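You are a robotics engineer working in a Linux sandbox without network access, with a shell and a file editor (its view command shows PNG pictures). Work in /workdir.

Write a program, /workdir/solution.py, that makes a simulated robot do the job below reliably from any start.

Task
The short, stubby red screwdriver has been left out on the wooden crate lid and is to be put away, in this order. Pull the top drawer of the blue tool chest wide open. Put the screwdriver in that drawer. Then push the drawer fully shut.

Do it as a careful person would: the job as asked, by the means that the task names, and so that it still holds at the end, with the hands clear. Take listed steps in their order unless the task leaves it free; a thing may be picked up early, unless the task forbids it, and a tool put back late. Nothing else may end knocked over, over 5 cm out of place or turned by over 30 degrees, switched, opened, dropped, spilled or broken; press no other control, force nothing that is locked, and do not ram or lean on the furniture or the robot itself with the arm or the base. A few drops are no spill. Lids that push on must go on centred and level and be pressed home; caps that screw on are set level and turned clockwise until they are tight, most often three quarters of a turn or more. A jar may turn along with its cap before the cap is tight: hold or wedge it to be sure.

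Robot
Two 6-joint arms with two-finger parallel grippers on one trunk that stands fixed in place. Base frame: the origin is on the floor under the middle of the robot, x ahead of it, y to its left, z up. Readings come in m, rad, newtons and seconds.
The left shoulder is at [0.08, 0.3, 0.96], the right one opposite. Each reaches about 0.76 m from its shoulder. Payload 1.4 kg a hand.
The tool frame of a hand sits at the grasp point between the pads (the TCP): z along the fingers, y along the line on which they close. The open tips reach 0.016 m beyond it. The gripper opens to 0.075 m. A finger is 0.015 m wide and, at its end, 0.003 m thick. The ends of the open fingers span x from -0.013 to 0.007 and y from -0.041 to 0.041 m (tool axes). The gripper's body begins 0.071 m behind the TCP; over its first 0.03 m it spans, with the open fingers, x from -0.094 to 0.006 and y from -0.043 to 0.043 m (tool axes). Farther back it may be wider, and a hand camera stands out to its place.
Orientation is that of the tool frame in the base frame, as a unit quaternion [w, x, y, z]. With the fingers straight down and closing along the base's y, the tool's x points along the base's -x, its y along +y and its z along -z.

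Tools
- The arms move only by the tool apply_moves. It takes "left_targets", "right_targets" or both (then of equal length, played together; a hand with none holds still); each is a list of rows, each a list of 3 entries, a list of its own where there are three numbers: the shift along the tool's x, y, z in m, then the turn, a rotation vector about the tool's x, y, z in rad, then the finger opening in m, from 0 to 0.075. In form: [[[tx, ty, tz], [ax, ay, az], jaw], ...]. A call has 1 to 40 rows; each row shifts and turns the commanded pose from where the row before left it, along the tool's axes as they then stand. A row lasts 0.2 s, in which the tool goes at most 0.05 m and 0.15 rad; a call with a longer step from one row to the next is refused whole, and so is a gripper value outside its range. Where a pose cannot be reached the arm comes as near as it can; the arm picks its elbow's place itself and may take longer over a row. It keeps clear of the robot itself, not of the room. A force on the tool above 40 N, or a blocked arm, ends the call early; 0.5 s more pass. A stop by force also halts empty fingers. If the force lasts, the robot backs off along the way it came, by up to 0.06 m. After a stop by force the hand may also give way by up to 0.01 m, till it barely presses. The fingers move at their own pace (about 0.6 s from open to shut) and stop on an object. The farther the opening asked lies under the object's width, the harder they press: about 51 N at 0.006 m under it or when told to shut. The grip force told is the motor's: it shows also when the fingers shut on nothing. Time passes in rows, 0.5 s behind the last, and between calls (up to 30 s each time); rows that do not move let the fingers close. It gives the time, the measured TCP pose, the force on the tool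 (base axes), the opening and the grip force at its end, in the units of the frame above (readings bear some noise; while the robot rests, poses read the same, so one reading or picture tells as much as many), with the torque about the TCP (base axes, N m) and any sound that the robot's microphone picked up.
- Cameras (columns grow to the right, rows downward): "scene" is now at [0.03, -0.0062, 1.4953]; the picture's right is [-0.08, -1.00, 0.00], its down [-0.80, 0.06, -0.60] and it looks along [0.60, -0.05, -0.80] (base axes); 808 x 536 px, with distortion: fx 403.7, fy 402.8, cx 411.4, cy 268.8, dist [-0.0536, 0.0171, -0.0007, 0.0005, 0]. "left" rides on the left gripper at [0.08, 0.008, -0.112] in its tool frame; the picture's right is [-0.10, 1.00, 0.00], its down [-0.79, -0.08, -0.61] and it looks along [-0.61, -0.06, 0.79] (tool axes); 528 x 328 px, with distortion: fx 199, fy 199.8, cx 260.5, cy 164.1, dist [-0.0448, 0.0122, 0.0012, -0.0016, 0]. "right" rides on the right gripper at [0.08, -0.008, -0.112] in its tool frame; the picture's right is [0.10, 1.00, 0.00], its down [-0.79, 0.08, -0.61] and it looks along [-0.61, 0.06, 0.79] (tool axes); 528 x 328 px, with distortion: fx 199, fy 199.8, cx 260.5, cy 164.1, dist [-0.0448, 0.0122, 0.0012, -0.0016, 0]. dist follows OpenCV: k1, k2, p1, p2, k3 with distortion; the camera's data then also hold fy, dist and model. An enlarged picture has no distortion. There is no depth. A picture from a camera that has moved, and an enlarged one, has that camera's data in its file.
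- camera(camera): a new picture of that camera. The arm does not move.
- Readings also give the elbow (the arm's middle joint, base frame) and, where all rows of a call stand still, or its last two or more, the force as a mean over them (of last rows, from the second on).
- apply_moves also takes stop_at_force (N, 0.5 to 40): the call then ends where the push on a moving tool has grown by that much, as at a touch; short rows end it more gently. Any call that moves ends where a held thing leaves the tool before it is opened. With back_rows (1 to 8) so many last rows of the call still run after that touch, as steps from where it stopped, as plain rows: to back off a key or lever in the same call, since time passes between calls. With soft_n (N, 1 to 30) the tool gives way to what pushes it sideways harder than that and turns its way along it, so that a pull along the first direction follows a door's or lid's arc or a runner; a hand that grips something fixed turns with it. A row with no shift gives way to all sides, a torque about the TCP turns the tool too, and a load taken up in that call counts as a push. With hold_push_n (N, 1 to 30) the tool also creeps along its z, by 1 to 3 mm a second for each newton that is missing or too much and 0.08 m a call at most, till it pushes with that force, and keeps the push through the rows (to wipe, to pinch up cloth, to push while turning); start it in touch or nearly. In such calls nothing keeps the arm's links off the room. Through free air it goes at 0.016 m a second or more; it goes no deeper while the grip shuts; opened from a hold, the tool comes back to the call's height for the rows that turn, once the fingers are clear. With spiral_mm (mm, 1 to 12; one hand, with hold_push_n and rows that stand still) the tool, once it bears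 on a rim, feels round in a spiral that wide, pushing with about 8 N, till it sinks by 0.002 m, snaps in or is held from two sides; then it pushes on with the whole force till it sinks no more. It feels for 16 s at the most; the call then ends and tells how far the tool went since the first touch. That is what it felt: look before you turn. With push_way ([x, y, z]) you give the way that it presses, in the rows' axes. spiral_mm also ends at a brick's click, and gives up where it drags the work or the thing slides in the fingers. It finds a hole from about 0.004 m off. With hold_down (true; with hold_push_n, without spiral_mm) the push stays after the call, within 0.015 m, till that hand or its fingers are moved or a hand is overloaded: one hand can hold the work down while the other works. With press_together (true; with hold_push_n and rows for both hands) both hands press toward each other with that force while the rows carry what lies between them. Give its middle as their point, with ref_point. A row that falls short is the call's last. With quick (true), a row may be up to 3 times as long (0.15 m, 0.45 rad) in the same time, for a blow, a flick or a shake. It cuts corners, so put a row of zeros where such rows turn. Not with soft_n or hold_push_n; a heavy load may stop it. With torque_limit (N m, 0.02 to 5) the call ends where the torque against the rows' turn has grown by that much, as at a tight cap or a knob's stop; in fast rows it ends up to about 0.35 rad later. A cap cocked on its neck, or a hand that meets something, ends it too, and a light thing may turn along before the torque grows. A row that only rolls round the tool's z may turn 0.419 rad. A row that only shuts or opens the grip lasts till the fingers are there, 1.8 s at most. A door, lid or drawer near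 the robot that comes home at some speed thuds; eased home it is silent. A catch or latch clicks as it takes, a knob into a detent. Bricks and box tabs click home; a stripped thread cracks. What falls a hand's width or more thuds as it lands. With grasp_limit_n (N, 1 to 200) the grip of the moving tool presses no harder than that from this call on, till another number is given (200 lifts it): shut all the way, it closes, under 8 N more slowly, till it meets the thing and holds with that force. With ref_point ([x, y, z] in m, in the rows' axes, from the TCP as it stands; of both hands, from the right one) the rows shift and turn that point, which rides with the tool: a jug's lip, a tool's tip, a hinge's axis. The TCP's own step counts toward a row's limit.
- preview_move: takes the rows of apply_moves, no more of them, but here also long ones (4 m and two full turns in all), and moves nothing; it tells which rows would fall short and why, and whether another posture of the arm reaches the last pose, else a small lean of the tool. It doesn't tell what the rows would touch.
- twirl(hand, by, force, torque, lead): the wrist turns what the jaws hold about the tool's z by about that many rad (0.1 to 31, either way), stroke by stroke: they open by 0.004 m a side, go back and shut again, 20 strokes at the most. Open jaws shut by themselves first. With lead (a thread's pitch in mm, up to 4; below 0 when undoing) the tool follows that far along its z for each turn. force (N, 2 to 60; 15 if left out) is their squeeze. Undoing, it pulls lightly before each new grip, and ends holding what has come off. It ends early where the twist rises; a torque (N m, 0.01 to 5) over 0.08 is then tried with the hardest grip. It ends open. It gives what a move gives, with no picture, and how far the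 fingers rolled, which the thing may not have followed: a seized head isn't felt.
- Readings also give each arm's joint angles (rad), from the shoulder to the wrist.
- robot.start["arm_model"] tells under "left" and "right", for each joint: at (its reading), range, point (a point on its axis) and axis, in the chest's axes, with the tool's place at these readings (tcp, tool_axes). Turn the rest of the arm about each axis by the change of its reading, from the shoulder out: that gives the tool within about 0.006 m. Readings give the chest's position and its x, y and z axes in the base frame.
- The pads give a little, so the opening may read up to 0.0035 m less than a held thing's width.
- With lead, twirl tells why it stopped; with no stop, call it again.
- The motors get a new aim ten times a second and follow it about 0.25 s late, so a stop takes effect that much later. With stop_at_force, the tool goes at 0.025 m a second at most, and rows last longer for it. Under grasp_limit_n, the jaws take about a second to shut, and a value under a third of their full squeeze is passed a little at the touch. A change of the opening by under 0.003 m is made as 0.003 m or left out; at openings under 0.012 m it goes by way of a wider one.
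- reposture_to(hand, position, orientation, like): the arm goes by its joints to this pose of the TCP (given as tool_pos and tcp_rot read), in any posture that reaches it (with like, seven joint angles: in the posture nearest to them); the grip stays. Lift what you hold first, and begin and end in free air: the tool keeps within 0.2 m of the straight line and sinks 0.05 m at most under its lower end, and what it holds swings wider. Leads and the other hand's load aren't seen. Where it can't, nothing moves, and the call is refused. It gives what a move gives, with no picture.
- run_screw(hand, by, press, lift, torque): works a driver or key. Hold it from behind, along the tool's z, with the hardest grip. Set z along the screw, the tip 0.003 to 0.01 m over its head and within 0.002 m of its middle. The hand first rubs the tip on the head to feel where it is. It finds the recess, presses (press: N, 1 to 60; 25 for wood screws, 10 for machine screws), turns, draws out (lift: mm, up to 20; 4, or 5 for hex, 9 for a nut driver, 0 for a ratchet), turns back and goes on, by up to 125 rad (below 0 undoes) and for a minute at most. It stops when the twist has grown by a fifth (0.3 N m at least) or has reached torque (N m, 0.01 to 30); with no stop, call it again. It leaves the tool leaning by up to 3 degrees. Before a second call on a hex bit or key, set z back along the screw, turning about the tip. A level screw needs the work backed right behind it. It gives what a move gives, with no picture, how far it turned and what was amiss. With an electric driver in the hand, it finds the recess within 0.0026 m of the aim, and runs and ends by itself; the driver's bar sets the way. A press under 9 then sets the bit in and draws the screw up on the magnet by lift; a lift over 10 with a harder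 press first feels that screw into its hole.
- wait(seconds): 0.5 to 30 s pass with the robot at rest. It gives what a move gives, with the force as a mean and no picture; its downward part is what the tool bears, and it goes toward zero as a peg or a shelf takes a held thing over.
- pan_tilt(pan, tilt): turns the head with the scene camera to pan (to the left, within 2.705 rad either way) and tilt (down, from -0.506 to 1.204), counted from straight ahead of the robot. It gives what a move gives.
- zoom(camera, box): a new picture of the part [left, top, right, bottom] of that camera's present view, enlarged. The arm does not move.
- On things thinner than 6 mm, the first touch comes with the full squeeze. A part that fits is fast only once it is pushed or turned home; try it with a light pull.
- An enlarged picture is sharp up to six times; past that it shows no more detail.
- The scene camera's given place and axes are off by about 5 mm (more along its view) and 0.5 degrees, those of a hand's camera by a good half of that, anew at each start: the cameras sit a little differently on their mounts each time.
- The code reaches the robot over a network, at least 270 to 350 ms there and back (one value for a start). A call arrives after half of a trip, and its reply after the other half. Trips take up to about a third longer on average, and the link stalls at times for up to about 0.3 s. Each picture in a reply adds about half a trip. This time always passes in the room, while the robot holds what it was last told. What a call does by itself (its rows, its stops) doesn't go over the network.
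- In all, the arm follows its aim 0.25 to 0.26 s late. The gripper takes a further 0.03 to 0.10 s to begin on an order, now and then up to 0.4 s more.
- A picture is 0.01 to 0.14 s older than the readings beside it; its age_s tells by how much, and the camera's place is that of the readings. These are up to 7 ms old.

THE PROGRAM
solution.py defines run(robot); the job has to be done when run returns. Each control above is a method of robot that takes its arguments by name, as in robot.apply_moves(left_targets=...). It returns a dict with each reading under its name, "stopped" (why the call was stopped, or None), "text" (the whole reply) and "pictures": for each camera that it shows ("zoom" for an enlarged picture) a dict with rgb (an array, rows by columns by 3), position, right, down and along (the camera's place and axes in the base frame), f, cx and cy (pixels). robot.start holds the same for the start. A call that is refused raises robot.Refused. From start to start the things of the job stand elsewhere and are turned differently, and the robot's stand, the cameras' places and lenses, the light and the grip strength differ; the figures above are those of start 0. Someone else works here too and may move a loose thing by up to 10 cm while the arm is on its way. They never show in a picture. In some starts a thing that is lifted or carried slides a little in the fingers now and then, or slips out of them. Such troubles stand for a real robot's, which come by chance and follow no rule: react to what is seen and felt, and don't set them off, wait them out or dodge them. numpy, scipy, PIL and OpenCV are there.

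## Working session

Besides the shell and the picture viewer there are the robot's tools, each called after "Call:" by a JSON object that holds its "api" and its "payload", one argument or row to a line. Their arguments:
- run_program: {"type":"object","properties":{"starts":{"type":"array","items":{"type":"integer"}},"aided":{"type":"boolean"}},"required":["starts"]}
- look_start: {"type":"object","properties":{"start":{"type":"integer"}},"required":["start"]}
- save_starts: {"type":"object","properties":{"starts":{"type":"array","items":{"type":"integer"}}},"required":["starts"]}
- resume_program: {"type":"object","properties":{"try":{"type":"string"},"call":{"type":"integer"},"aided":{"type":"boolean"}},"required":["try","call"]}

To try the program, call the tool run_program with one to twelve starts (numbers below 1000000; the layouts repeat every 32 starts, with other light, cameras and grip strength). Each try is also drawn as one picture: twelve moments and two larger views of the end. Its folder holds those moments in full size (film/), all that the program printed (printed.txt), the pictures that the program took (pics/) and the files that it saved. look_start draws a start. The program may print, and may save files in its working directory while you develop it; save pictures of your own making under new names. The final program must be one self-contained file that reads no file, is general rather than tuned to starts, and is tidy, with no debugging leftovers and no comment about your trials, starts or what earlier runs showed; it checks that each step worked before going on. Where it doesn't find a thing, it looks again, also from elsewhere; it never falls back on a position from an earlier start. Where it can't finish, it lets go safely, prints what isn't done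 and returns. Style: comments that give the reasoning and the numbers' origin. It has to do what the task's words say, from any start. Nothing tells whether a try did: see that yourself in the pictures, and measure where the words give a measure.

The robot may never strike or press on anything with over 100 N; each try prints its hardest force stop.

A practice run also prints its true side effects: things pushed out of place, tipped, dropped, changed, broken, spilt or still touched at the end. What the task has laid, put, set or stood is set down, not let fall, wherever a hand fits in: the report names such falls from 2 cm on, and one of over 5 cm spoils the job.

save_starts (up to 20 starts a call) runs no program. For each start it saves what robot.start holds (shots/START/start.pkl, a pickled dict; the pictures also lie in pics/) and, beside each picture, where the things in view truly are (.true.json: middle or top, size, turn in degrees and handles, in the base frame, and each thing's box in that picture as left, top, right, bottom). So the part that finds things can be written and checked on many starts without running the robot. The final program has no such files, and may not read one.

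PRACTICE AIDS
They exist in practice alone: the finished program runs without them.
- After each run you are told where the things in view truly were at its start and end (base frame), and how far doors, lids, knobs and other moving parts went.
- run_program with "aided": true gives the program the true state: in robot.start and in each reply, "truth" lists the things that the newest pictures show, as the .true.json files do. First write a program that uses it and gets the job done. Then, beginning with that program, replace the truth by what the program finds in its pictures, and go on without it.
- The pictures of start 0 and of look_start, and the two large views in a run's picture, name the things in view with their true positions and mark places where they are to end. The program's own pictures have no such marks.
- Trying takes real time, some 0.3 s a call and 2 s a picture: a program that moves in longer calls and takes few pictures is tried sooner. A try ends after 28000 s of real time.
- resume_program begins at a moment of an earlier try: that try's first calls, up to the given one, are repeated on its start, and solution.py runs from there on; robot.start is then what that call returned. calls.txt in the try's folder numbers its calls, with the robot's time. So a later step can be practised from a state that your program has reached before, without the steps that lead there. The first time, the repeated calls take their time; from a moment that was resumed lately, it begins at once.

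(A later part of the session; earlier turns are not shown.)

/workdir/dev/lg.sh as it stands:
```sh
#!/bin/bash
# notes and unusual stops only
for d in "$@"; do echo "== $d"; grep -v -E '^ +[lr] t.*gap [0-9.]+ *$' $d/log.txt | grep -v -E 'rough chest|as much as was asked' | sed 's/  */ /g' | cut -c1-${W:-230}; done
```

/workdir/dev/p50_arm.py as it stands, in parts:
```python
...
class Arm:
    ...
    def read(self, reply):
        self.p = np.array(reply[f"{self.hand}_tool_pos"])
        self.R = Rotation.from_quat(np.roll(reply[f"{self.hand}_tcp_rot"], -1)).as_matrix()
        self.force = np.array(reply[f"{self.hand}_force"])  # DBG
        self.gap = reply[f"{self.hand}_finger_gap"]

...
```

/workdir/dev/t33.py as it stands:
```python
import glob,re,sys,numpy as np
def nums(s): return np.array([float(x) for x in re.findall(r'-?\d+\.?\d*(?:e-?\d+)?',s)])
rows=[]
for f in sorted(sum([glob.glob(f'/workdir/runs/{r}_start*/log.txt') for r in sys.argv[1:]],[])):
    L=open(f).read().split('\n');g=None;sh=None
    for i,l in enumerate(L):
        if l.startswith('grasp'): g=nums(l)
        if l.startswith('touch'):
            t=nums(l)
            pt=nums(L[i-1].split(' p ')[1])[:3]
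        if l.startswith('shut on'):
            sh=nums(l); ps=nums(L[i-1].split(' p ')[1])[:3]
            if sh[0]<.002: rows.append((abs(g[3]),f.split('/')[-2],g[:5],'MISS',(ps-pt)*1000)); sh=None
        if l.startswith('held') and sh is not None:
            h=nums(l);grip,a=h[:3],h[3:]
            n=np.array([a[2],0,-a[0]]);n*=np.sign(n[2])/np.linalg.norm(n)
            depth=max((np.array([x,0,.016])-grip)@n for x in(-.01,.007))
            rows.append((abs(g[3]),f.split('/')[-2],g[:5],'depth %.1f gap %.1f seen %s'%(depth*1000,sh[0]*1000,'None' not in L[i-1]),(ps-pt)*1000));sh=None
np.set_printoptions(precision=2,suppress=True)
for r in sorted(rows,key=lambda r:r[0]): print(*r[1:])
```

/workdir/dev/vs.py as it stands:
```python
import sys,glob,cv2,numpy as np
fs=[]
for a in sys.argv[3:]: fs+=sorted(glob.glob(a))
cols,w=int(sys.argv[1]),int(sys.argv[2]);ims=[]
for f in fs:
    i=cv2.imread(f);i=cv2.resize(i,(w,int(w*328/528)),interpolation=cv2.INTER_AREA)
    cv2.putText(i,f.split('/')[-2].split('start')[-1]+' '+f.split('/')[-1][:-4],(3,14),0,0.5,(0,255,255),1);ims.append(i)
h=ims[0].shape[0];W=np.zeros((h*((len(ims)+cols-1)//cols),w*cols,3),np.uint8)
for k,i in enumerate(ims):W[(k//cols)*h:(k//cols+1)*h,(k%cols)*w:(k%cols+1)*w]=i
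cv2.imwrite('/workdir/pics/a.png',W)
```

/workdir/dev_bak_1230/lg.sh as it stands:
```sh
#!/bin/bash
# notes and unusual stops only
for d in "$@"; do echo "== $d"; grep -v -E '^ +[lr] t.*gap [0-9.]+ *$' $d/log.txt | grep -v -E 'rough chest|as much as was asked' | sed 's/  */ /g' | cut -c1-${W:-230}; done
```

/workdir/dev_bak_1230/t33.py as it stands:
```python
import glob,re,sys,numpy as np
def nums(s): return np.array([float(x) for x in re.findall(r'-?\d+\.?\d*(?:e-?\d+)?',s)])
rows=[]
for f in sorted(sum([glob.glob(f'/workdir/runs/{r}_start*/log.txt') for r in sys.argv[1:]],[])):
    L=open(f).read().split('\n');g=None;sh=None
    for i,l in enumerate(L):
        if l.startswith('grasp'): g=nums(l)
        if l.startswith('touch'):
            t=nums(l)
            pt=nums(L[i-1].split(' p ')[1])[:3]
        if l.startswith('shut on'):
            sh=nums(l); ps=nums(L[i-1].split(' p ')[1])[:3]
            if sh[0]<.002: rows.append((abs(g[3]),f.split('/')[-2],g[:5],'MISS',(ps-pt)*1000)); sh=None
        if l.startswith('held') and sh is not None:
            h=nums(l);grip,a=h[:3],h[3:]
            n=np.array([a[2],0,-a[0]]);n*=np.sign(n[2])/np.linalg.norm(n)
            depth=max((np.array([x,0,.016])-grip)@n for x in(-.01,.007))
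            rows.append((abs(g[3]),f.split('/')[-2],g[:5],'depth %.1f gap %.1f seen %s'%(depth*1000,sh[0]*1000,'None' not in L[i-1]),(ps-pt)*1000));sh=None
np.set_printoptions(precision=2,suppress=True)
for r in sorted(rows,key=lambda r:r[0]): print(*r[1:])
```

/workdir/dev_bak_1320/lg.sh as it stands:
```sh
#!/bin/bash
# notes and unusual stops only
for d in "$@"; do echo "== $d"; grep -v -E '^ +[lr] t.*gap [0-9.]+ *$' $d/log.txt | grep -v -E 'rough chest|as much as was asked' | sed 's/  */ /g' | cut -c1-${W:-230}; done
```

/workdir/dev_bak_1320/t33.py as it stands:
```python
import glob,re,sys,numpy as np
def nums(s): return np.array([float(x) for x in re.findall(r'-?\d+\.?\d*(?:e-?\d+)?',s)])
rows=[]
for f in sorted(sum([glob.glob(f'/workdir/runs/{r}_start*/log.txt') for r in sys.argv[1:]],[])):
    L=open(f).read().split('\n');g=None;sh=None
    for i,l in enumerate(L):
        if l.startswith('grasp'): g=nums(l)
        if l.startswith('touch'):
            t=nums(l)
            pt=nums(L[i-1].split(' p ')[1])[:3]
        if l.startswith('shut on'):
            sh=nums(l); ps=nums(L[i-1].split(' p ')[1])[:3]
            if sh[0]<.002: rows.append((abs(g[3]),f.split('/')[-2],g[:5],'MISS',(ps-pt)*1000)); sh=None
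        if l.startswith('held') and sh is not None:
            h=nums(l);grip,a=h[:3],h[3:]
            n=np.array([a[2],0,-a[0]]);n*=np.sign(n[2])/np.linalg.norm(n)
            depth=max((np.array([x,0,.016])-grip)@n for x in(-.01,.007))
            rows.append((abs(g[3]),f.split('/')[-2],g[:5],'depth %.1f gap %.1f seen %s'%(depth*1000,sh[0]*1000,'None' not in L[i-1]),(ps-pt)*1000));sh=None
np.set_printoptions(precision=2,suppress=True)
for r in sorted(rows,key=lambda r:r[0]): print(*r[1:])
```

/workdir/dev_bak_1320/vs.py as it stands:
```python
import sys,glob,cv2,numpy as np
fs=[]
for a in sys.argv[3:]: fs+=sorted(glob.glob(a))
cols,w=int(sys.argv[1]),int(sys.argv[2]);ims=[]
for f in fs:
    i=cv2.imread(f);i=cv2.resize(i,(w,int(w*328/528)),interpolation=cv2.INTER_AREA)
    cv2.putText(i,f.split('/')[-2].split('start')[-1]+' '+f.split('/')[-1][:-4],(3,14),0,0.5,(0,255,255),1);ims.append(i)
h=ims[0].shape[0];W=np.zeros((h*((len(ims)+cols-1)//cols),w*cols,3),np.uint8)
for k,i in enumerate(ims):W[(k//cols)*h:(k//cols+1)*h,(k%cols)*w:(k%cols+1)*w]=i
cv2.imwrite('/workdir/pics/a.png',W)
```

```bash
cd /workdir; python3 dev/t33.py 025; sed -n '/^found/,$p' runs/025_start264/log.txt | cut -c1-230
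```

```text
025_start141 [ 0.  0. 50.  0.  0.] depth 12.5 gap 34.2 seen True [-1.5  0.6  6.9]
025_start257 [ 0.  0. 45.  0.  0.] depth 8.5 gap 33.0 seen True [ 2.6 -0.3 -0.6]
025_start261 [180.   0.  35.   0.   0.] depth 15.0 gap 31.1 seen True [-3.6 -1.7  2.7]
025_start264 [180.   0.  40.   0.   0.] depth 13.5 gap 35.0 seen True [3.2 8.  0.3]
025_start333 [ 0.  0. 35.  0.  0.] depth 14.0 gap 38.4 seen True [-1.  -2.6  6. ]
025_start263 [180.   0.  45.  -5.   0.] depth 1.6 gap 36.3 seen True [-8.8  1.6 -0.3]
025_start262 [  0.   0.   0. -20.   0.] depth 5.8 gap 34.2 seen True [-1.9 -0.5 -4.2]
025_start256 [ 0.  0.  0. 25.  0.] depth 9.3 gap 34.8 seen True [-0.6 -0.1 -5. ]
025_start258 [ 0.  0.  0. 30.  0.] depth 2.7 gap 34.7 seen True [ 3.   1.5 -5.8]
025_start259 [  0.   0.  15. -30.   0.] depth 2.6 gap 36.4 seen True [-0.2 -0.2 -5.7]
025_start260 [ 0.  0.  0. 30.  0.] depth 1.3 gap 35.1 seen True [ 3.8  0.5 -4.7]
025_start265 [  0.   0.   0. -30.   0.] depth 1.4 gap 35.8 seen True [10.4  6.1 -6.4]
found scene [0.6533 0.3729 0.8165] -125.7151 r 0.5978
grasp [180.   0.  40.   0.] 0 [0.6497 0.368  0.8168]
    l t72 p [0.6385 0.3502 0.8787] lag [-0.7  1.1 -5.6] F [3.9 0.1 0.5] gap 0.0561   
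hand sees [0.6572 0.3728 0.8111] [ 4.  -0.  -5.4] [-128.   -5.] 0.7984
grasp [180.   0.  40.   0.] 0 [0.6535 0.3681 0.8114]
    l t75 p [0.6471 0.3562 0.8529] lag [-1.   2.5 -8.7] F [-0.1 -0.3  2.4] gap 0.0561   
    l t76 p [0.6489 0.3617 0.832 ] lag [-1.1  3.1 -8.6] F [-8.4 -1.2  1.2] gap 0.0561   
    l t78 p [0.6491 0.365  0.8182] lag [ 1.2  3.5 -6.1] F [-8.2  0.   0.9] gap 0.0561   
    l t78 p [0.6504 0.3651 0.8169] lag [-0.1  3.4 -7.8] F [-3.6  0.2  0.5] gap 0.0561   
    l t80 p [0.6503 0.3653 0.8156] lag [-0.   3.2 -9.5] F [-0.8 -1.3  2.3] gap 0.0561   
    l t80 p [0.6503 0.3653 0.8154] lag [ -0.    3.2 -12.3] F [ 3.7 -1.5  3. ] gap 0.0561   
    l t82 p [0.6503 0.3653 0.8151] lag [ -0.    3.2 -15. ] F [ 3.5 -1.2  5.7] gap 0.0561   
    l t82 p [0.6503 0.3652 0.815 ] lag [ -0.    3.3 -17.9] F [ 2.5 -1.5  5.3] gap 0.0561   
touch True [-3.2 -2.9  3.6]
hand sees [0.6581 0.3757 0.8121] [0.9 2.9 1. ] [-128.   -5.] 0.7290
missing [ 4.1  5.8 -2.7]
    l t85 p [0.6504 0.3655 0.8145] lag [  4.    8.8 -17.4] F [-10.8  -2.4   4.7] gap 0.0561   
slid [ 4.   5.5 -2.2]
    l t86 p [0.654  0.3726 0.8193] lag [  0.4   1.7 -13.2] F [-12.8   0.2   0.8] gap 0.0561   
    l t88 p [0.6535 0.3732 0.8153] lag [ 0.9  1.1 -9.2] F [-1.7 -0.1  2.1] gap 0.0350   
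shut on 0.0350 0.0330
    l t90 p [0.637  0.3568 0.8556] lag [ 3.8  0.3 16.1] F [-2.1 -0.8 -3.9] gap 0.0288   
hand sees [0.6385 0.3547 0.8308] [ -1.4  -5.9 -21.4] [-130.   -4.] 0.6554
held [-0.0016 -0.      0.0056] [ 0.8158 -0.0074 -0.5782]
stow 0.0280 [ 0.5183 -0.1393  0.8755] [ 0.3123 -0.5924 -0.7426] fall 0.0038 room 0.1800 0.2341
    l t98 p [0.643  0.2935 0.9874] lag [-155.9 -373.6   22.3] F [-0.3 -0.8  0.2] gap 0.0000 stopped in row 9 (left hand): the held thing left the tool; the commanded pose is now the measured one  
    l t100 p [0.6427 0.2934 0.9882] lag [ 0.3  0.1 -0.8] F [ 0.6 -0.4  0.1] gap 0.0750   
    l t107 p [0.3588 0.4625 0.9504] lag [-0.5  0.4 -0.4] F [4.  1.3 0.8] gap 0.0750   
    l t112 p [0.2294 0.594  0.9518] lag [-0.3  0.8 -1.8] F [0.4 0.4 0.7] gap 0.0750   
found scene None None r None
    l t121 p [0.3988 0.2668 0.9528] lag [-0.6 -0.8 -2.8] F [-3.4 -0.1 -2.4] gap 0.0750   
    l t130 p [0.5581 0.347  1.0046] lag [-0.7  2.8 -4.6] F [-6.6 -1.3 -3.3] gap 0.0750   
    l t133 p [0.4734 0.5824 1.0014] lag [-0.8 -0.2 -1.4] F [-0.6 -0.1 -0.4] gap 0.0750   
    r t136 p [ 0.3971 -0.1544  0.9017] lag [-8.4 -5.4 15.4] F [ 1.6  0.5 -2.4] gap 0.0595   
    r t138 p [ 0.3328 -0.1555  0.9024] lag [-8.8 -4.8 14.7] F [ 1.7  0.6 -3.6] gap 0.0595   
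    l t144 p [0.3592 0.4639 0.9547] lag [-0.9 -1.  -4.7] F [2.4 1.2 2.5] gap 0.0750   
```

View /workdir/runs/025_start264/film.png

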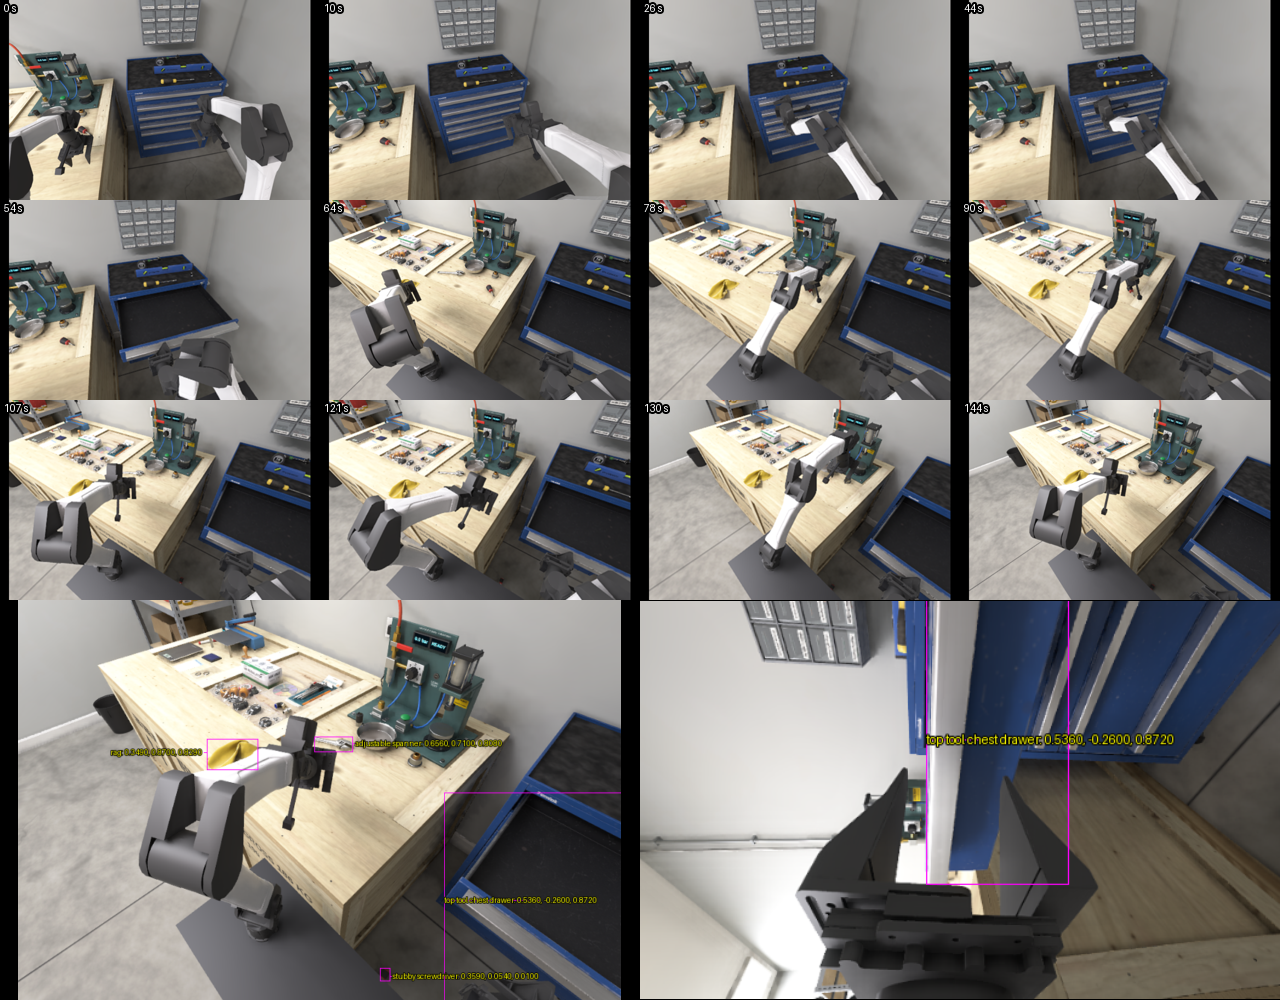

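```bash
cd /workdir; ls runs/025_start264/pics runs/025_start264/*.png; python3 dev/vs.py 3 640 'runs/025_start264/v*_hand.png' 'runs/025_start263/v*_hand.png' 'runs/025_start260/v*_hand.png'; cat dev/p20_shape.py; sed -n '/def fit_screwdriver/,/^def /p' dev/p40_see.py
```

```text
runs/025_start264/film.png
runs/025_start264/v043_find.png
runs/025_start264/v046_hand.png
runs/025_start264/v057_hand.png
runs/025_start264/v065_hand.png
runs/025_start264/v072_find.png

runs/025_start264/pics:
000_left.json
000_left.png
000_right.json
000_right.png
000_scene.json
000_scene.png
005_scene.json
005_scene.png
006_zoom.json
006_zoom.png
053_scene.json
053_scene.png
054_zoom.json
054_zoom.png
057_left.json
057_left.png
058_zoom.json
058_zoom.png
068_left.json
068_left.png
070_zoom.json
070_zoom.png
076_left.json
076_left.png
077_zoom.json
077_zoom.png
081_left.json
081_left.png
085_scene.json
085_scene.png
088_scene.json
088_scene.png
089_zoom.json
089_zoom.png
093_scene.json
093_scene.png
096_left.json
096_left.png
098_left.json
098_left.png


def hand_outline(gap):
    """Points on the hand's outline in the tool frame, at most 1 cm apart.

    The fingers' ends, the body and the camera's place are from the data sheet; the
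    rest is measured on enlarged side views of the hand.
    """
    edges = []
    # x, z and thickness at the corners of a finger, which is a three-cornered plate
    corners = [(0.007, -0.066, 0.025), (0.007, -0.045, 0.025), (0.007, 0.016, 0.003),
               (-0.010, 0.016, 0.003), (-0.060, -0.037, 0.020), (-0.097, -0.048, 0.025),
               (-0.097, -0.066, 0.025)]
    for s in (-1, 1):
        edges.append([(x, s * (gap / 2 + thick), z) for x, z, thick in corners])
    for z in (-0.066, -0.090):  # the slide that carries the fingers
        edges.append([(0.006, -0.045, z), (0.006, 0.045, z), (-0.097, 0.045, z),
                      (-0.097, -0.045, z), (0.006, -0.045, z)])
    ring = np.linspace(0, 2 * np.pi, 9)
    for z, r in ((-0.11, 0.032), (-0.13, 0.032), (-0.15, 0.045), (-0.18, 0.06), (-0.22, 0.06)):
        edges.append([(-0.044 + r * np.cos(a), r * np.sin(a), z) for a in ring])  # motor, wrist
    for y in (-0.018, 0.018):  # the camera and its stalk
        edges.append([(0.0, y / 2, -0.120), (0.070, y, -0.120), (0.085, y, -0.107),
                      (0.100, y, -0.122), (0.085, y, -0.137)])
    points = []
    for edge in edges:
        edge = np.array(edge)
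        for a, b in zip(edge[:-1], edge[1:]):
            points.append(np.linspace(a, b, int(np.linalg.norm(b - a) / 0.01) + 2))
    return np.vstack(points)


def finger_tips(gap):
    """The outer corners of the fingers' ends in the tool frame."""
    return np.array([(x, y, 0.016) for x in (-0.010, 0.007)
                     for y in (-gap / 2 - 0.003, gap / 2 + 0.003)])


def lowest(points, p, R):
    """The height of the lowest of these tool-frame points with the tool at a pose."""
    return p[2] + (points @ R[2]).min()


def across(heading, lean, tilt):
    """Tool axes for jaws that close across a rod lying along the heading.

    From fingers straight down, `lean` swings them toward the heading (the camera
    then sinks) and `tilt` rolls the hand about the rod.
    """
    return turn(level(heading), tilt) @ aim(heading, np.pi / 2 - lean)
def fit_screwdriver(pic, place, attitudes, freedom):
    """The screwdriver near a place in an enlarged picture, with axes near one of those
    given; None if nothing fits. True fits have a quality of 0.5 to 0.9."""
    match = Match(pic, place, 130)
    guesses = [match.centred(Screwdriver(place, axes), freedom) for axes in attitudes]
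    guesses.sort(key=match.score, reverse=True)
    thing = max((match.refine(guess, freedom) for guess in guesses[:4]), key=match.score)
    match = Match(pic, thing.grip, 300)
    thing = match.refine(match.refine(thing, freedom), freedom)
    return thing if match.quality(thing) > 0.4 else None
```

View /workdir/pics/a.png

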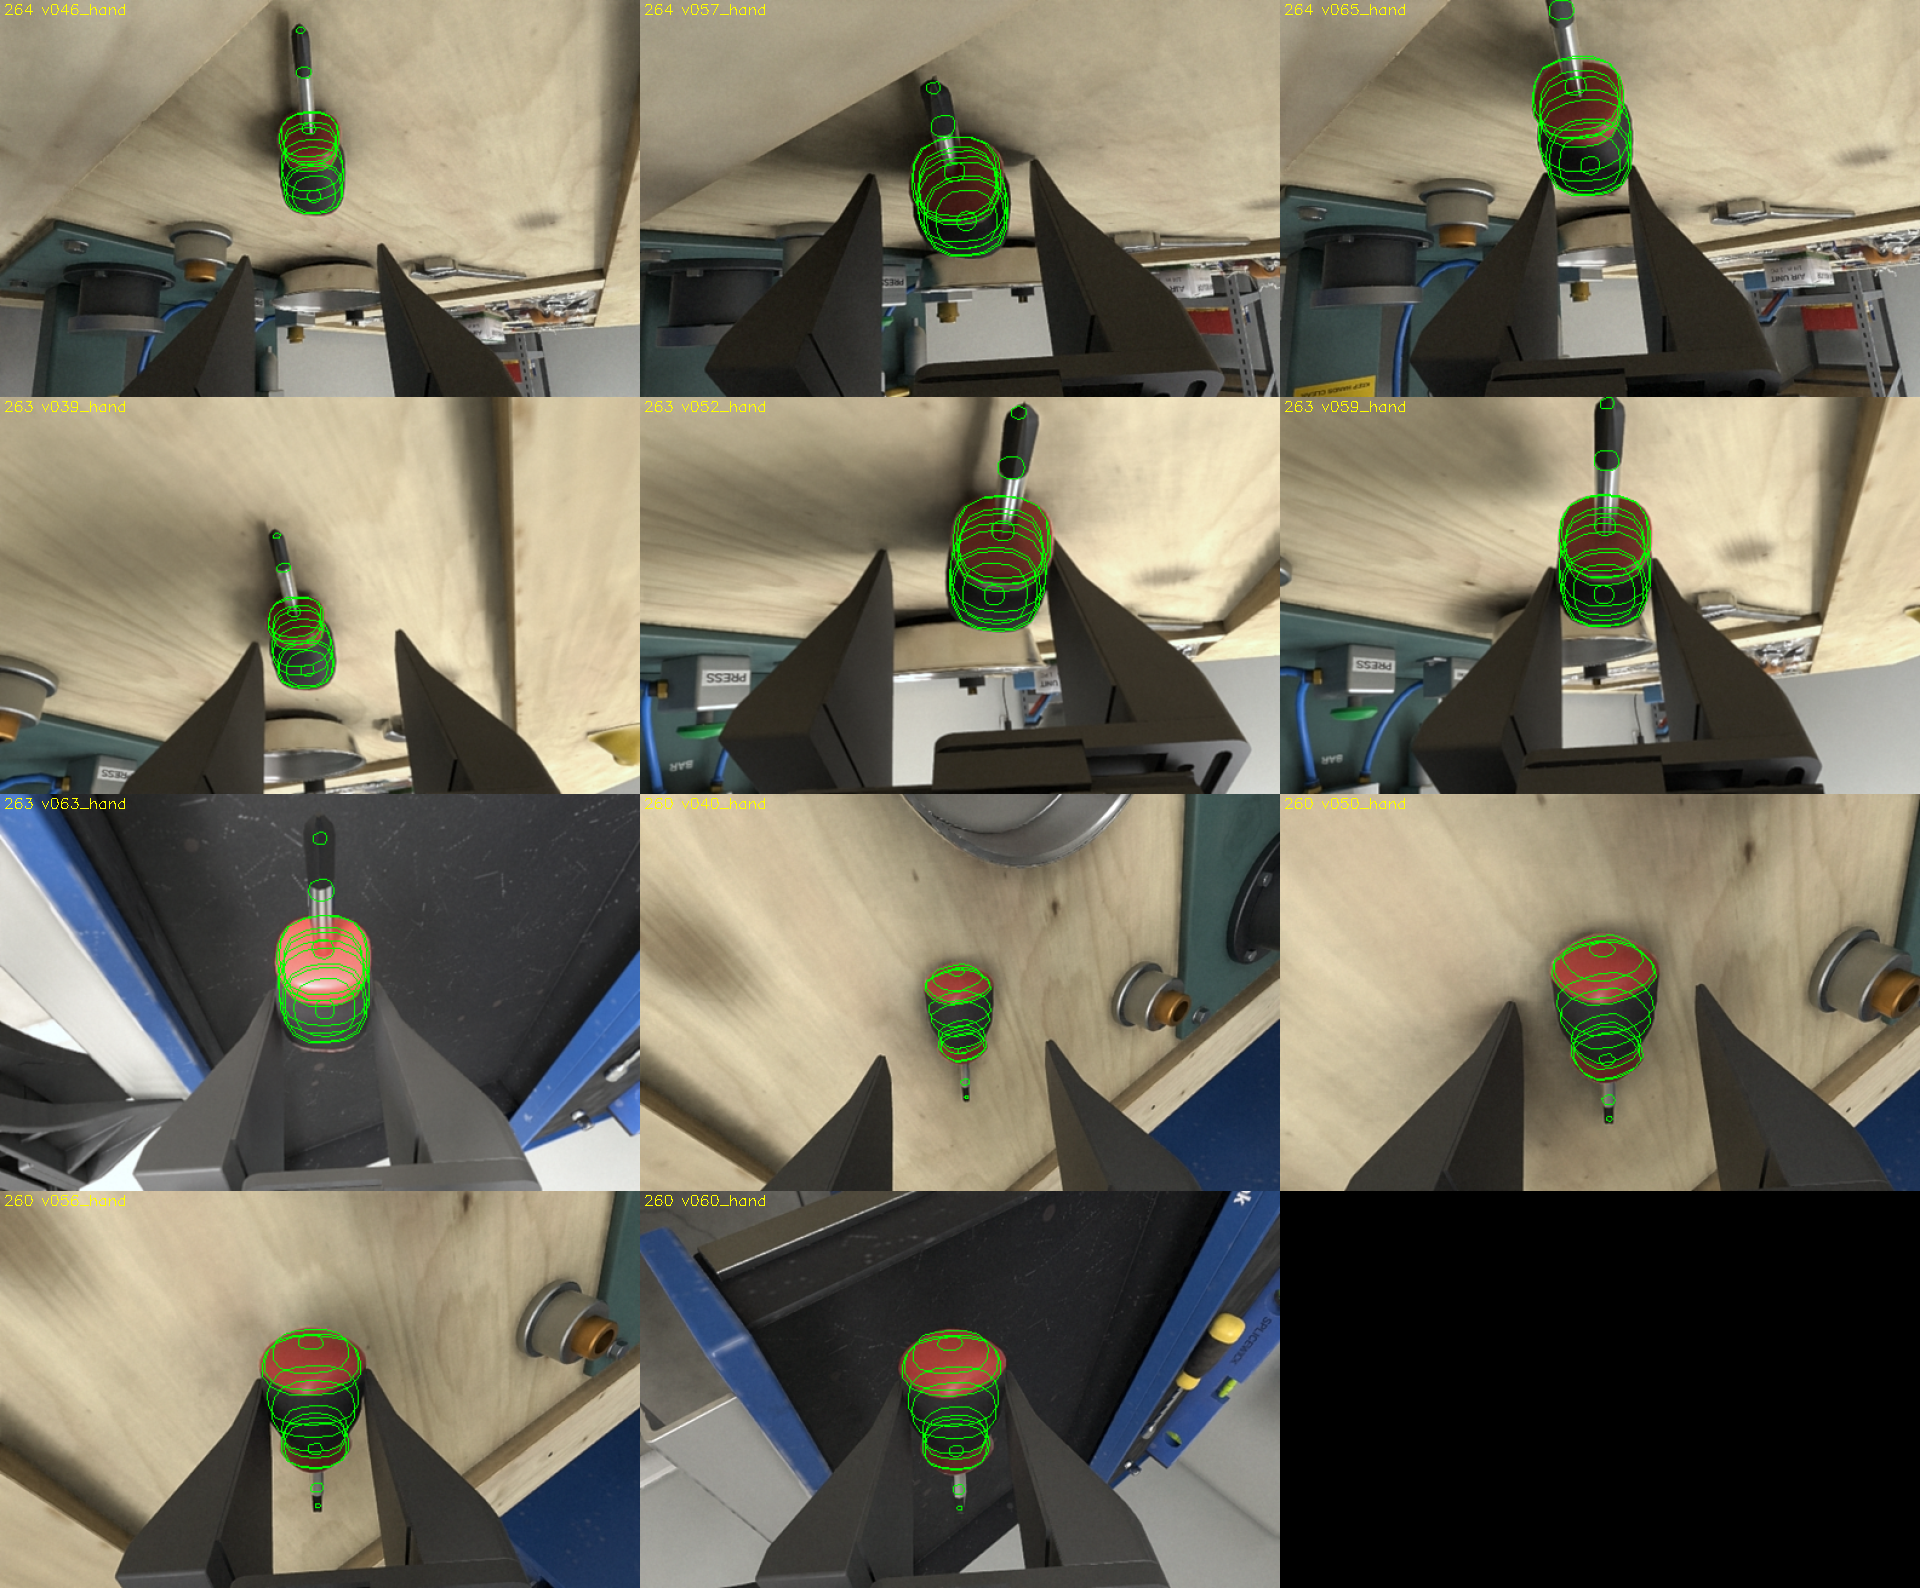

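```bash
cd /workdir; cat > dev/t43.py <<'E'
import glob,re,sys,numpy as np
def nums(s): return np.array([float(x) for x in re.findall(r'-?\d+\.?\d*(?:e-?\d+)?',s)])
np.set_printoptions(precision=3,suppress=True)
n=0
for f in sorted(glob.glob('/workdir/runs/0*_start*/log.txt')):
    if int(f.split('/')[-2][:3])<int(sys.argv[1]): continue
    L=open(f).read().split('\n');sh=None;ev=[]
    def flush():
        global ev
        if ev and any(e.startswith(('LOST','gap','SLID','None')) for e in ev[1:]): print(f.split('/')[-2],' | '.join(ev))
        ev=[]
    for i,l in enumerate(L):
        if l.startswith('grasp'): g=nums(l)
        if l.startswith('shut on'):
            flush(); sh=nums(l)[0]
            if sh<.002: sh=None; continue
            n+=1; ev=['%s g%.1f'%(g[:5].round(2),sh*1000)]; z0=nums(L[i-1].split(' p ')[1])[2];t0=nums(L[i-1])[0]
        elif sh is not None:
            if re.match(r' +l t',l):
                gap=nums(l.split('gap')[1])[0]; p=nums(l.split(' p ')[1])[:3]
                if 'left the tool' in l or gap<.002: ev.append('LOST dz %.0f t+%d p %s'%((p[2]-z0)*1000,nums(l)[0]-t0,p)); sh=None
                elif gap>sh+.006: sh=None
                elif abs(gap-sh)>.0015: ev.append('gap %.1f t+%d'%(gap*1000,nums(l)[0]-t0)); sh=gap
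            if l.startswith('hand sees'):
                if 'None' in l: ev.append('None')
                else:
                    d=nums(l)[3:6]
                    if np.linalg.norm(d)>7: ev.append('SLID %s'%d)
            if l.startswith('held'):
                h=nums(l);grip,a=h[:3],h[3:]
                nn=np.array([a[2],0,-a[0]]);nn*=np.sign(nn[2])/np.linalg.norm(nn)
                ev.append('d%.1f'%(1000*max((np.array([x,0,.016])-grip)@nn for x in(-.01,.007))))
            if l.startswith('floor'): ev.append('floor')
    flush()
print(n)
E
python3 dev/t43.py 9
```

```text
010_start1 [ 0.  0. 40.  0.  0.] g35.0 | d14.4 | None | d14.4 | floor
011_start0 [ 0.  0.  0. 25.  0.] g34.7 | LOST dz 34 t+2 p [0.641 0.387 0.866]
011_start16 [180.     0.    45.   -15.     0.05] g5.0 | None | d8.6 | None | d8.6 | floor
011_start23 [180.   0.  35.   0.   0.] g35.1 | SLID [-36.86   -7.346  33.7  ] | d59.5 | None | d59.5 | floor
011_start4 [180.     0.    50.   -25.     0.05] g5.0 | None | d1.8 | None | d1.8 | floor
012_start11 [ 0.  0. 40.  0.  0.] g34.8 | d6.7 | SLID [0.781 7.502 3.493] | d5.3 | floor
012_start12 [  0.   0.   5. -15.   0.] g34.0 | d10.7 | LOST dz 166 t+7 p [0.618 0.257 0.987]
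012_start12 [180.   0.  30.   0.   0.] g34.8 | SLID [ -0.878  -7.384 -21.222] | d10.9 | LOST dz 37 t+6 p [0.623 0.234 0.856]
012_start12 [180.   0.  30.   0.   0.] g34.4 | d12.0 | SLID [-14.778  19.889  21.923] | d12.0 | floor
012_start3 [180.  15.  45.   0.   0.] g37.6 | d11.0 | None | d11.0 | gap 35.2 t+20 | floor
012_start5 [180.   0.  40.   0.   0.] g35.3 | d16.4 | None | d16.4 | floor
012_start6 [  0.   0.  15. -15.   0.] g33.8 | d9.0 | SLID [-1.735  6.824  3.627] | d13.2 | floor
012_start7 [180.   0.  45.  -5.   0.] g38.1 | SLID [ 8.59  -7.109  1.053] | d14.1 | gap 34.0 t+11 | None | d14.1 | floor
012_start8 [180.   0.  35.   0.   0.] g34.2 | d9.0 | SLID [-29.153  54.612  58.309] | d9.0 | floor
012_start9 [180.  30.  45.   5.   0.] g39.2 | d15.3 | SLID [-44.424  44.748  23.66 ] | d15.3 | floor
013_start19 [ 0.  0. 40. -5.  0.] g34.1 | gap 29.9 t+3 | SLID [  0.   -8.5 -21.1] | d11.9 | SLID [  2.   -8.7 -19.3] | d11.9 | floor
013_start27 [  0. -15.  40. -20.   0.] g37.0 | d8.9 | gap 34.2 t+15 | d9.0 | floor
013_start28 [ 0.  0. 25.  0.  0.] g34.7 | d11.2 | gap 33.1 t+11 | d9.4 | d8.5 | floor
017_start14 [180.     0.    45.     0.     0.06] g4.9 | None | d5.8 | floor
017_start14 [180.     0.    45.    -5.     0.06] g4.9 | None | d4.0 | floor
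017_start19 [180.     0.    50.    30.     0.06] g4.8 | None | d-1.5 | floor
017_start27 [180.    15.    50.     0.     0.06] g5.0 | None | d9.3 | floor
017_start27 [180.     0.    50.     0.     0.06] g5.0 | None | d10.3 | floor
018_start17 [180.    15.    45.    10.     0.05] g5.1 | None | d7.7
019_start32 [ 0.  0.  0. 25.  0.] g34.7 | d3.6 | LOST dz 124 t+8 p [0.644 0.389 0.954]
019_start32 [  0.   0.   5. -25.   0.] g49.4 | gap 33.6 t+1
019_start32 [180.   0.   0.  25.   0.] g33.4 | d5.8 | gap 31.1 t+14 | d6.6 | floor | d7.1 | floor | d6.8 | floor
019_start41 [180.  30.  45.   5.   0.] g38.6 | d16.0 | SLID [-2.2 12.1  0.1] | d22.3 | d21.6 | d21.5 | floor
019_start48 [180.     0.    45.     0.     0.06] g5.2 | None | d9.2 | None | d9.2 | floor
020_start80 [180.     0.    45.    -5.     0.06] g5.0 | None | d9.6 | None | d9.6 | floor
021_start129 [ 0.  0. 45.  0.  0.] g33.3 | LOST dz 35 t+3 p [0.68  0.378 0.859]
021_start131 [180.  15.  45.   0.   0.] g36.2 | d11.5 | gap 33.4 t+14 | d13.1 | floor
021_start145 [180.     0.    45.    10.     0.06] g5.2 | None | d4.8 | None | d4.8 | floor
022_start141 [ 0.  0. 35.  0.  0.] g33.6 | d-0.4 | LOST dz 116 t+9 p [0.652 0.31  0.951]
022_start141 [180.     0.    35.   -30.     0.05] g4.8 | None | d17.6 | None | d17.6 | floor
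022_start149 [ 0. 15. 35.  0.  0.] g37.6 | gap 36.0 t+2 | d5.3 | d3.8 | floor
022_start155 [  0.   0.  20. -30.   0.] g34.4 | d6.2 | gap 30.7 t+16 | d4.3 | floor
023_start141 [ 0.  0. 35.  0.  0.] g34.2 | d-1.4 | d-3.2 | d-2.9 | LOST dz 83 t+33 p [ 0.573 -0.027  0.92 ]
023_start205 [ 0.  0. 35.  0.  0.] g31.1 | gap 23.5 t+2 | SLID [  8.8  32.1 -29.7] | d7.4 | LOST dz 37 t+8 p [0.624 0.414 0.867]
024_start141 [ 0.  0. 35.  0.  0.] g39.4 | LOST dz 39 t+3 p [0.654 0.309 0.866]
024_start269 [ 0.  0. 35.  0.  0.] g40.6 | d14.0 | d15.1 | d13.8 | gap 37.8 t+35 | floor
025_start263 [180.   0.  45.  -5.   0.] g36.3 | SLID [-2.3 -0.4 -9.2] | d1.6 | gap 34.7 t+15 | d-0.2 | floor
025_start264 [180.   0.  40.   0.   0.] g35.0 | gap 28.8 t+2 | SLID [ -1.4  -5.9 -21.4] | d13.5 | LOST dz 172 t+10 p [0.643 0.293 0.987]
025_start333 [ 0.  0. 35.  0.  0.] g38.4 | d14.0 | d13.9 | gap 35.2 t+26 | floor
120
```

```bash
cd /workdir; sed -n '/^class Screwdriver/,/^class Match/p' dev/p40_see.py; W=170 dev/lg.sh runs/025_start259 runs/025_start261 runs/025_start262 | grep -v "^chest\|^pinch\|^red near"
```

```text
class Screwdriver:
    """A pose: the point on the axis to grip at, and axes (to the tip, sideways, up)."""

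    def __init__(self, grip, axes):
        self.grip, self.axes = grip, axes

    @property
    def heading(self):
        return np.arctan2(self.axes[1, 0], self.axes[0, 0])

    def relative_to(self, p, R):
        return Screwdriver(R.T @ (self.grip - p), R.T @ self.axes)

    def carried_to(self, p, R):
        return Screwdriver(p + R @ self.grip, R @ self.axes)

    def between_pads(self):
        """This tool-frame pose as shut jaws force it to be: centred, and flat against them.
        Friction can keep it askew, so the direction of its axis stays."""
        ahead = self.axes[:, 0]
        up = unit(np.cross(ahead, [0, -np.sign(ahead[0]), 0]))
        pinched = self.grip + ((PAD - self.grip) @ ahead) * ahead
        return Screwdriver(self.grip - pinched * [0, 1, 0], np.c_[ahead, np.cross(up, ahead), up])

    def rings(self):
        """Surface points, ring by ring. The section is a rounded square."""
        a = np.linspace(0, 2 * np.pi, 16, endpoint=False)
        section = np.c_[0 * a, np.cos(a), np.sin(a)]
        section /= np.linalg.norm(section, ord=2.6, axis=1, keepdims=True)
        along, width = np.array(PROFILE)[:, :2].T
        local = width[:, None, None] * section + (along - GRIP_AT)[:, None, None] * [1, 0, 0]
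        return self.grip + local @ self.axes.T


class Match:
== runs/025_start259
drawer 0.3814 0.0272
found scene [0.6785 0.4049 0.8165] 138.3898 r 0.6273
grasp [180. 0. 40. 10.] 0 [0.6735 0.4084 0.8221]
hand sees [0.7827 0.4192 0.8292] [104.2 14.3 12.7] [133. -8.] 0.6778
found scene [0.7653 0.4257 0.8165] 133.8483 r 0.7164
grasp [180. 15. 50. 20.] 0.0500 [0.7239 0.4626 0.8223]
hand sees [0.7778 0.4212 0.832 ] [12.5 -4.5 15.5] [131. -9.] 0.6898
stroke 30 0.0120
hand sees [0.7789 0.4222 0.8218] [ 1.1 1. -10.2] [131. -9.] 0.7478
stroke 30 0.0120
stroke touch True [2.8 2.6 4.7]
found scene [0.7387 0.4125 0.8165] 107.7909 r 0.6879
stroke 40 0.0120
hand sees [0.7507 0.4091 0.8197] [12. -3.4 3.2] [107. -8.] 0.7787
stroke 40 0.0120
stroke touch True [ 5.7 -1.5 3.8]
found scene [0.7075 0.4052 0.8165] 98.6288 r 0.6560
grasp [ 0. 0. 10. -30.] 0 [0.7029 0.4013 0.8318]
hand sees [0.7228 0.424 0.8187] [15.2 18.8 2.2] [97. -7.] 0.7352
stroke 40 0.0120
hand sees [0.7199 0.4018 0.8187] [ -2.8 -22.2 0. ] [98. -7.] 0.7126
stroke 40 0.0120
stroke touch True [ 5.6 -1.1 0.1]
found scene [0.6848 0.4042 0.8165] 92.3014 r 0.6334
grasp [ 0. 0. 0. -30.] 0 [0.6802 0.402 0.8309]
hand sees [0.6997 0.42 0.8182] [15. 15.8 1.7] [91. -7.] 0.7711
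grasp [ 0. 0. 15. -30.] 0 [0.6945 0.4161 0.8338]
touch True [-3.9 -1.2 6.8]
hand sees [0.6949 0.4243 0.8219] [-4.9 4.3 3.7] [89. -8.] 0.7868
missing [-1.1 5.7 -3.2]
shut on 0.0364 0.0330
hand sees [0.663 0.4083 0.8552] [ 4.5 -1.7 0.2] [98. -9.] 0.7089
held [-0.0037 0.0007 0.0168] [-0.9318 0.186 0.3117]
stow 0.0280 [ 0.5981 -0.011 0.8823] [ 0.5789 -0.1805 -0.7952] fall 0.0014 room 0.1999 0.1800
hand sees [ 0.5409 -0.0022 1.0037] [-3.5 0.6 -2.8] [-77. 1.] 0.7379
held [-0.003 0.0006 0.017 ] [-0.9376 0.1869 0.2933]
floor True [ 1.1 -0.7 -1.5]
drawer 0.0009 0.0269
shut check 0.0009 [ 0.4703 0.3697 -0.3171]
== runs/025_start261
drawer 0.3773 0.0274
found scene [0.6495 0.5152 0.8165] -145.7298 r 0.6274
grasp [180. 0. 40. 0.] 0 [0.6445 0.5118 0.8168]
hand sees None None None None
found scene [0.6702 0.4344 0.8165] -160.0731 r 0.6247
grasp [180. 0. 35. 0.] 0 [0.6648 0.4324 0.8171]
hand sees [0.6673 0.4248 0.8101] [-2.8 -9.5 -6.4] [-162. -4.] 0.7670
grasp [180. 0. 35. 0.] 0 [0.662 0.4231 0.8107]
touch True [ 1.4 -0.6 1.9]
hand sees [0.6675 0.4255 0.8128] [0.2 0.7 2.7] [-161. -6.] 0.7259
missing [-1.3 1.2 0.8]
shut on 0.0311 0.0330
hand sees [0.6481 0.4208 0.8544] [-0.2 2. 1. ] [-161. -5.] 0.7420
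held [-0.0068 0.0001 0.0064] [ 0.8805 -0.0175 -0.4737]
stow 0.0187 [ 0.6147 -0.0277 0.8805] [ 0.4554 -0.4075 -0.7916] fall 0.0083 room 0.1800 0.2007
hand sees [0.5687 0.0079 0.9987] [-0.4 1.5 -2.3] [81. 19.] 0.7398
held [-0.005 -0.0002 0.0076] [ 0.814 0.0762 -0.5759]
floor True [ 5.6 -5.6 -6.5]
drawer 0.0006 0.0272
shut check 0.0006 [ 0.0579 0.0116 -0.1306]
== runs/025_start262
drawer 0.3816 0.0275
found scene [0.6244 0.4115 0.8165] 96.4935 r 0.5754
grasp [ 0. 0. 0. -15.] 0 [0.6229 0.4094 0.8239]
hand sees [0.6331 0.4198 0.8133] [ 8.7 8.3 -3.2] [96. -2.] 0.8065
grasp [ 0. 0. 0. -20.] 0 [0.6309 0.4176 0.8231]
touch True [-0.5 0.9 5. ]
hand sees [0.6288 0.4164 0.8138] [-4.3 -3.4 0.5] [96. -3.] 0.7982
missing [-3.8 -4.3 -4.5]
shut on 0.0342 0.0330
hand sees [0.6094 0.4106 0.8574] [-0.4 -0.9 -1. ] [97. -3.] 0.7717
held [ 0.0023 -0.0002 0.0103] [-0.9991 0.0402 0.0161]
stow 0.0078 [ 0.6133 -0.149 0.8823] [ 0.4825 -0.6269 -0.6117] fall 0.0075 room 0.1800 0.2309
hand sees [ 0.5677 -0.0869 0.999 ] [-0.1 -0.6 0.9] [-144. -2.] 0.7965
held [ 0.002 -0.0002 0.0101] [-0.9988 0.0467 0.0114]
floor True [ 5. -4.2 13.3]
 l t128 p [ 0.5942 -0.1432 0.9356] lag [-30.9 59.2 72.3] F [ 0.5 -0.1 -0.1] gap 0.0452 stopped in row 11 (left hand): the force on the tool passed its limit at 40 N (the 
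 r t152 p [ 0.817 -0.4001 0.9018] lag [ 2.5 -0.3 0.2] F [-14.4 2.4 1.2] gap 0.0255 stopped in row 1 (right hand): the force on the tool passed its limit at 40 N (the read
drawer 0.0007 0.0255
shut check 0.0007 [ 0.0151 0.0006 -0.3626]
```

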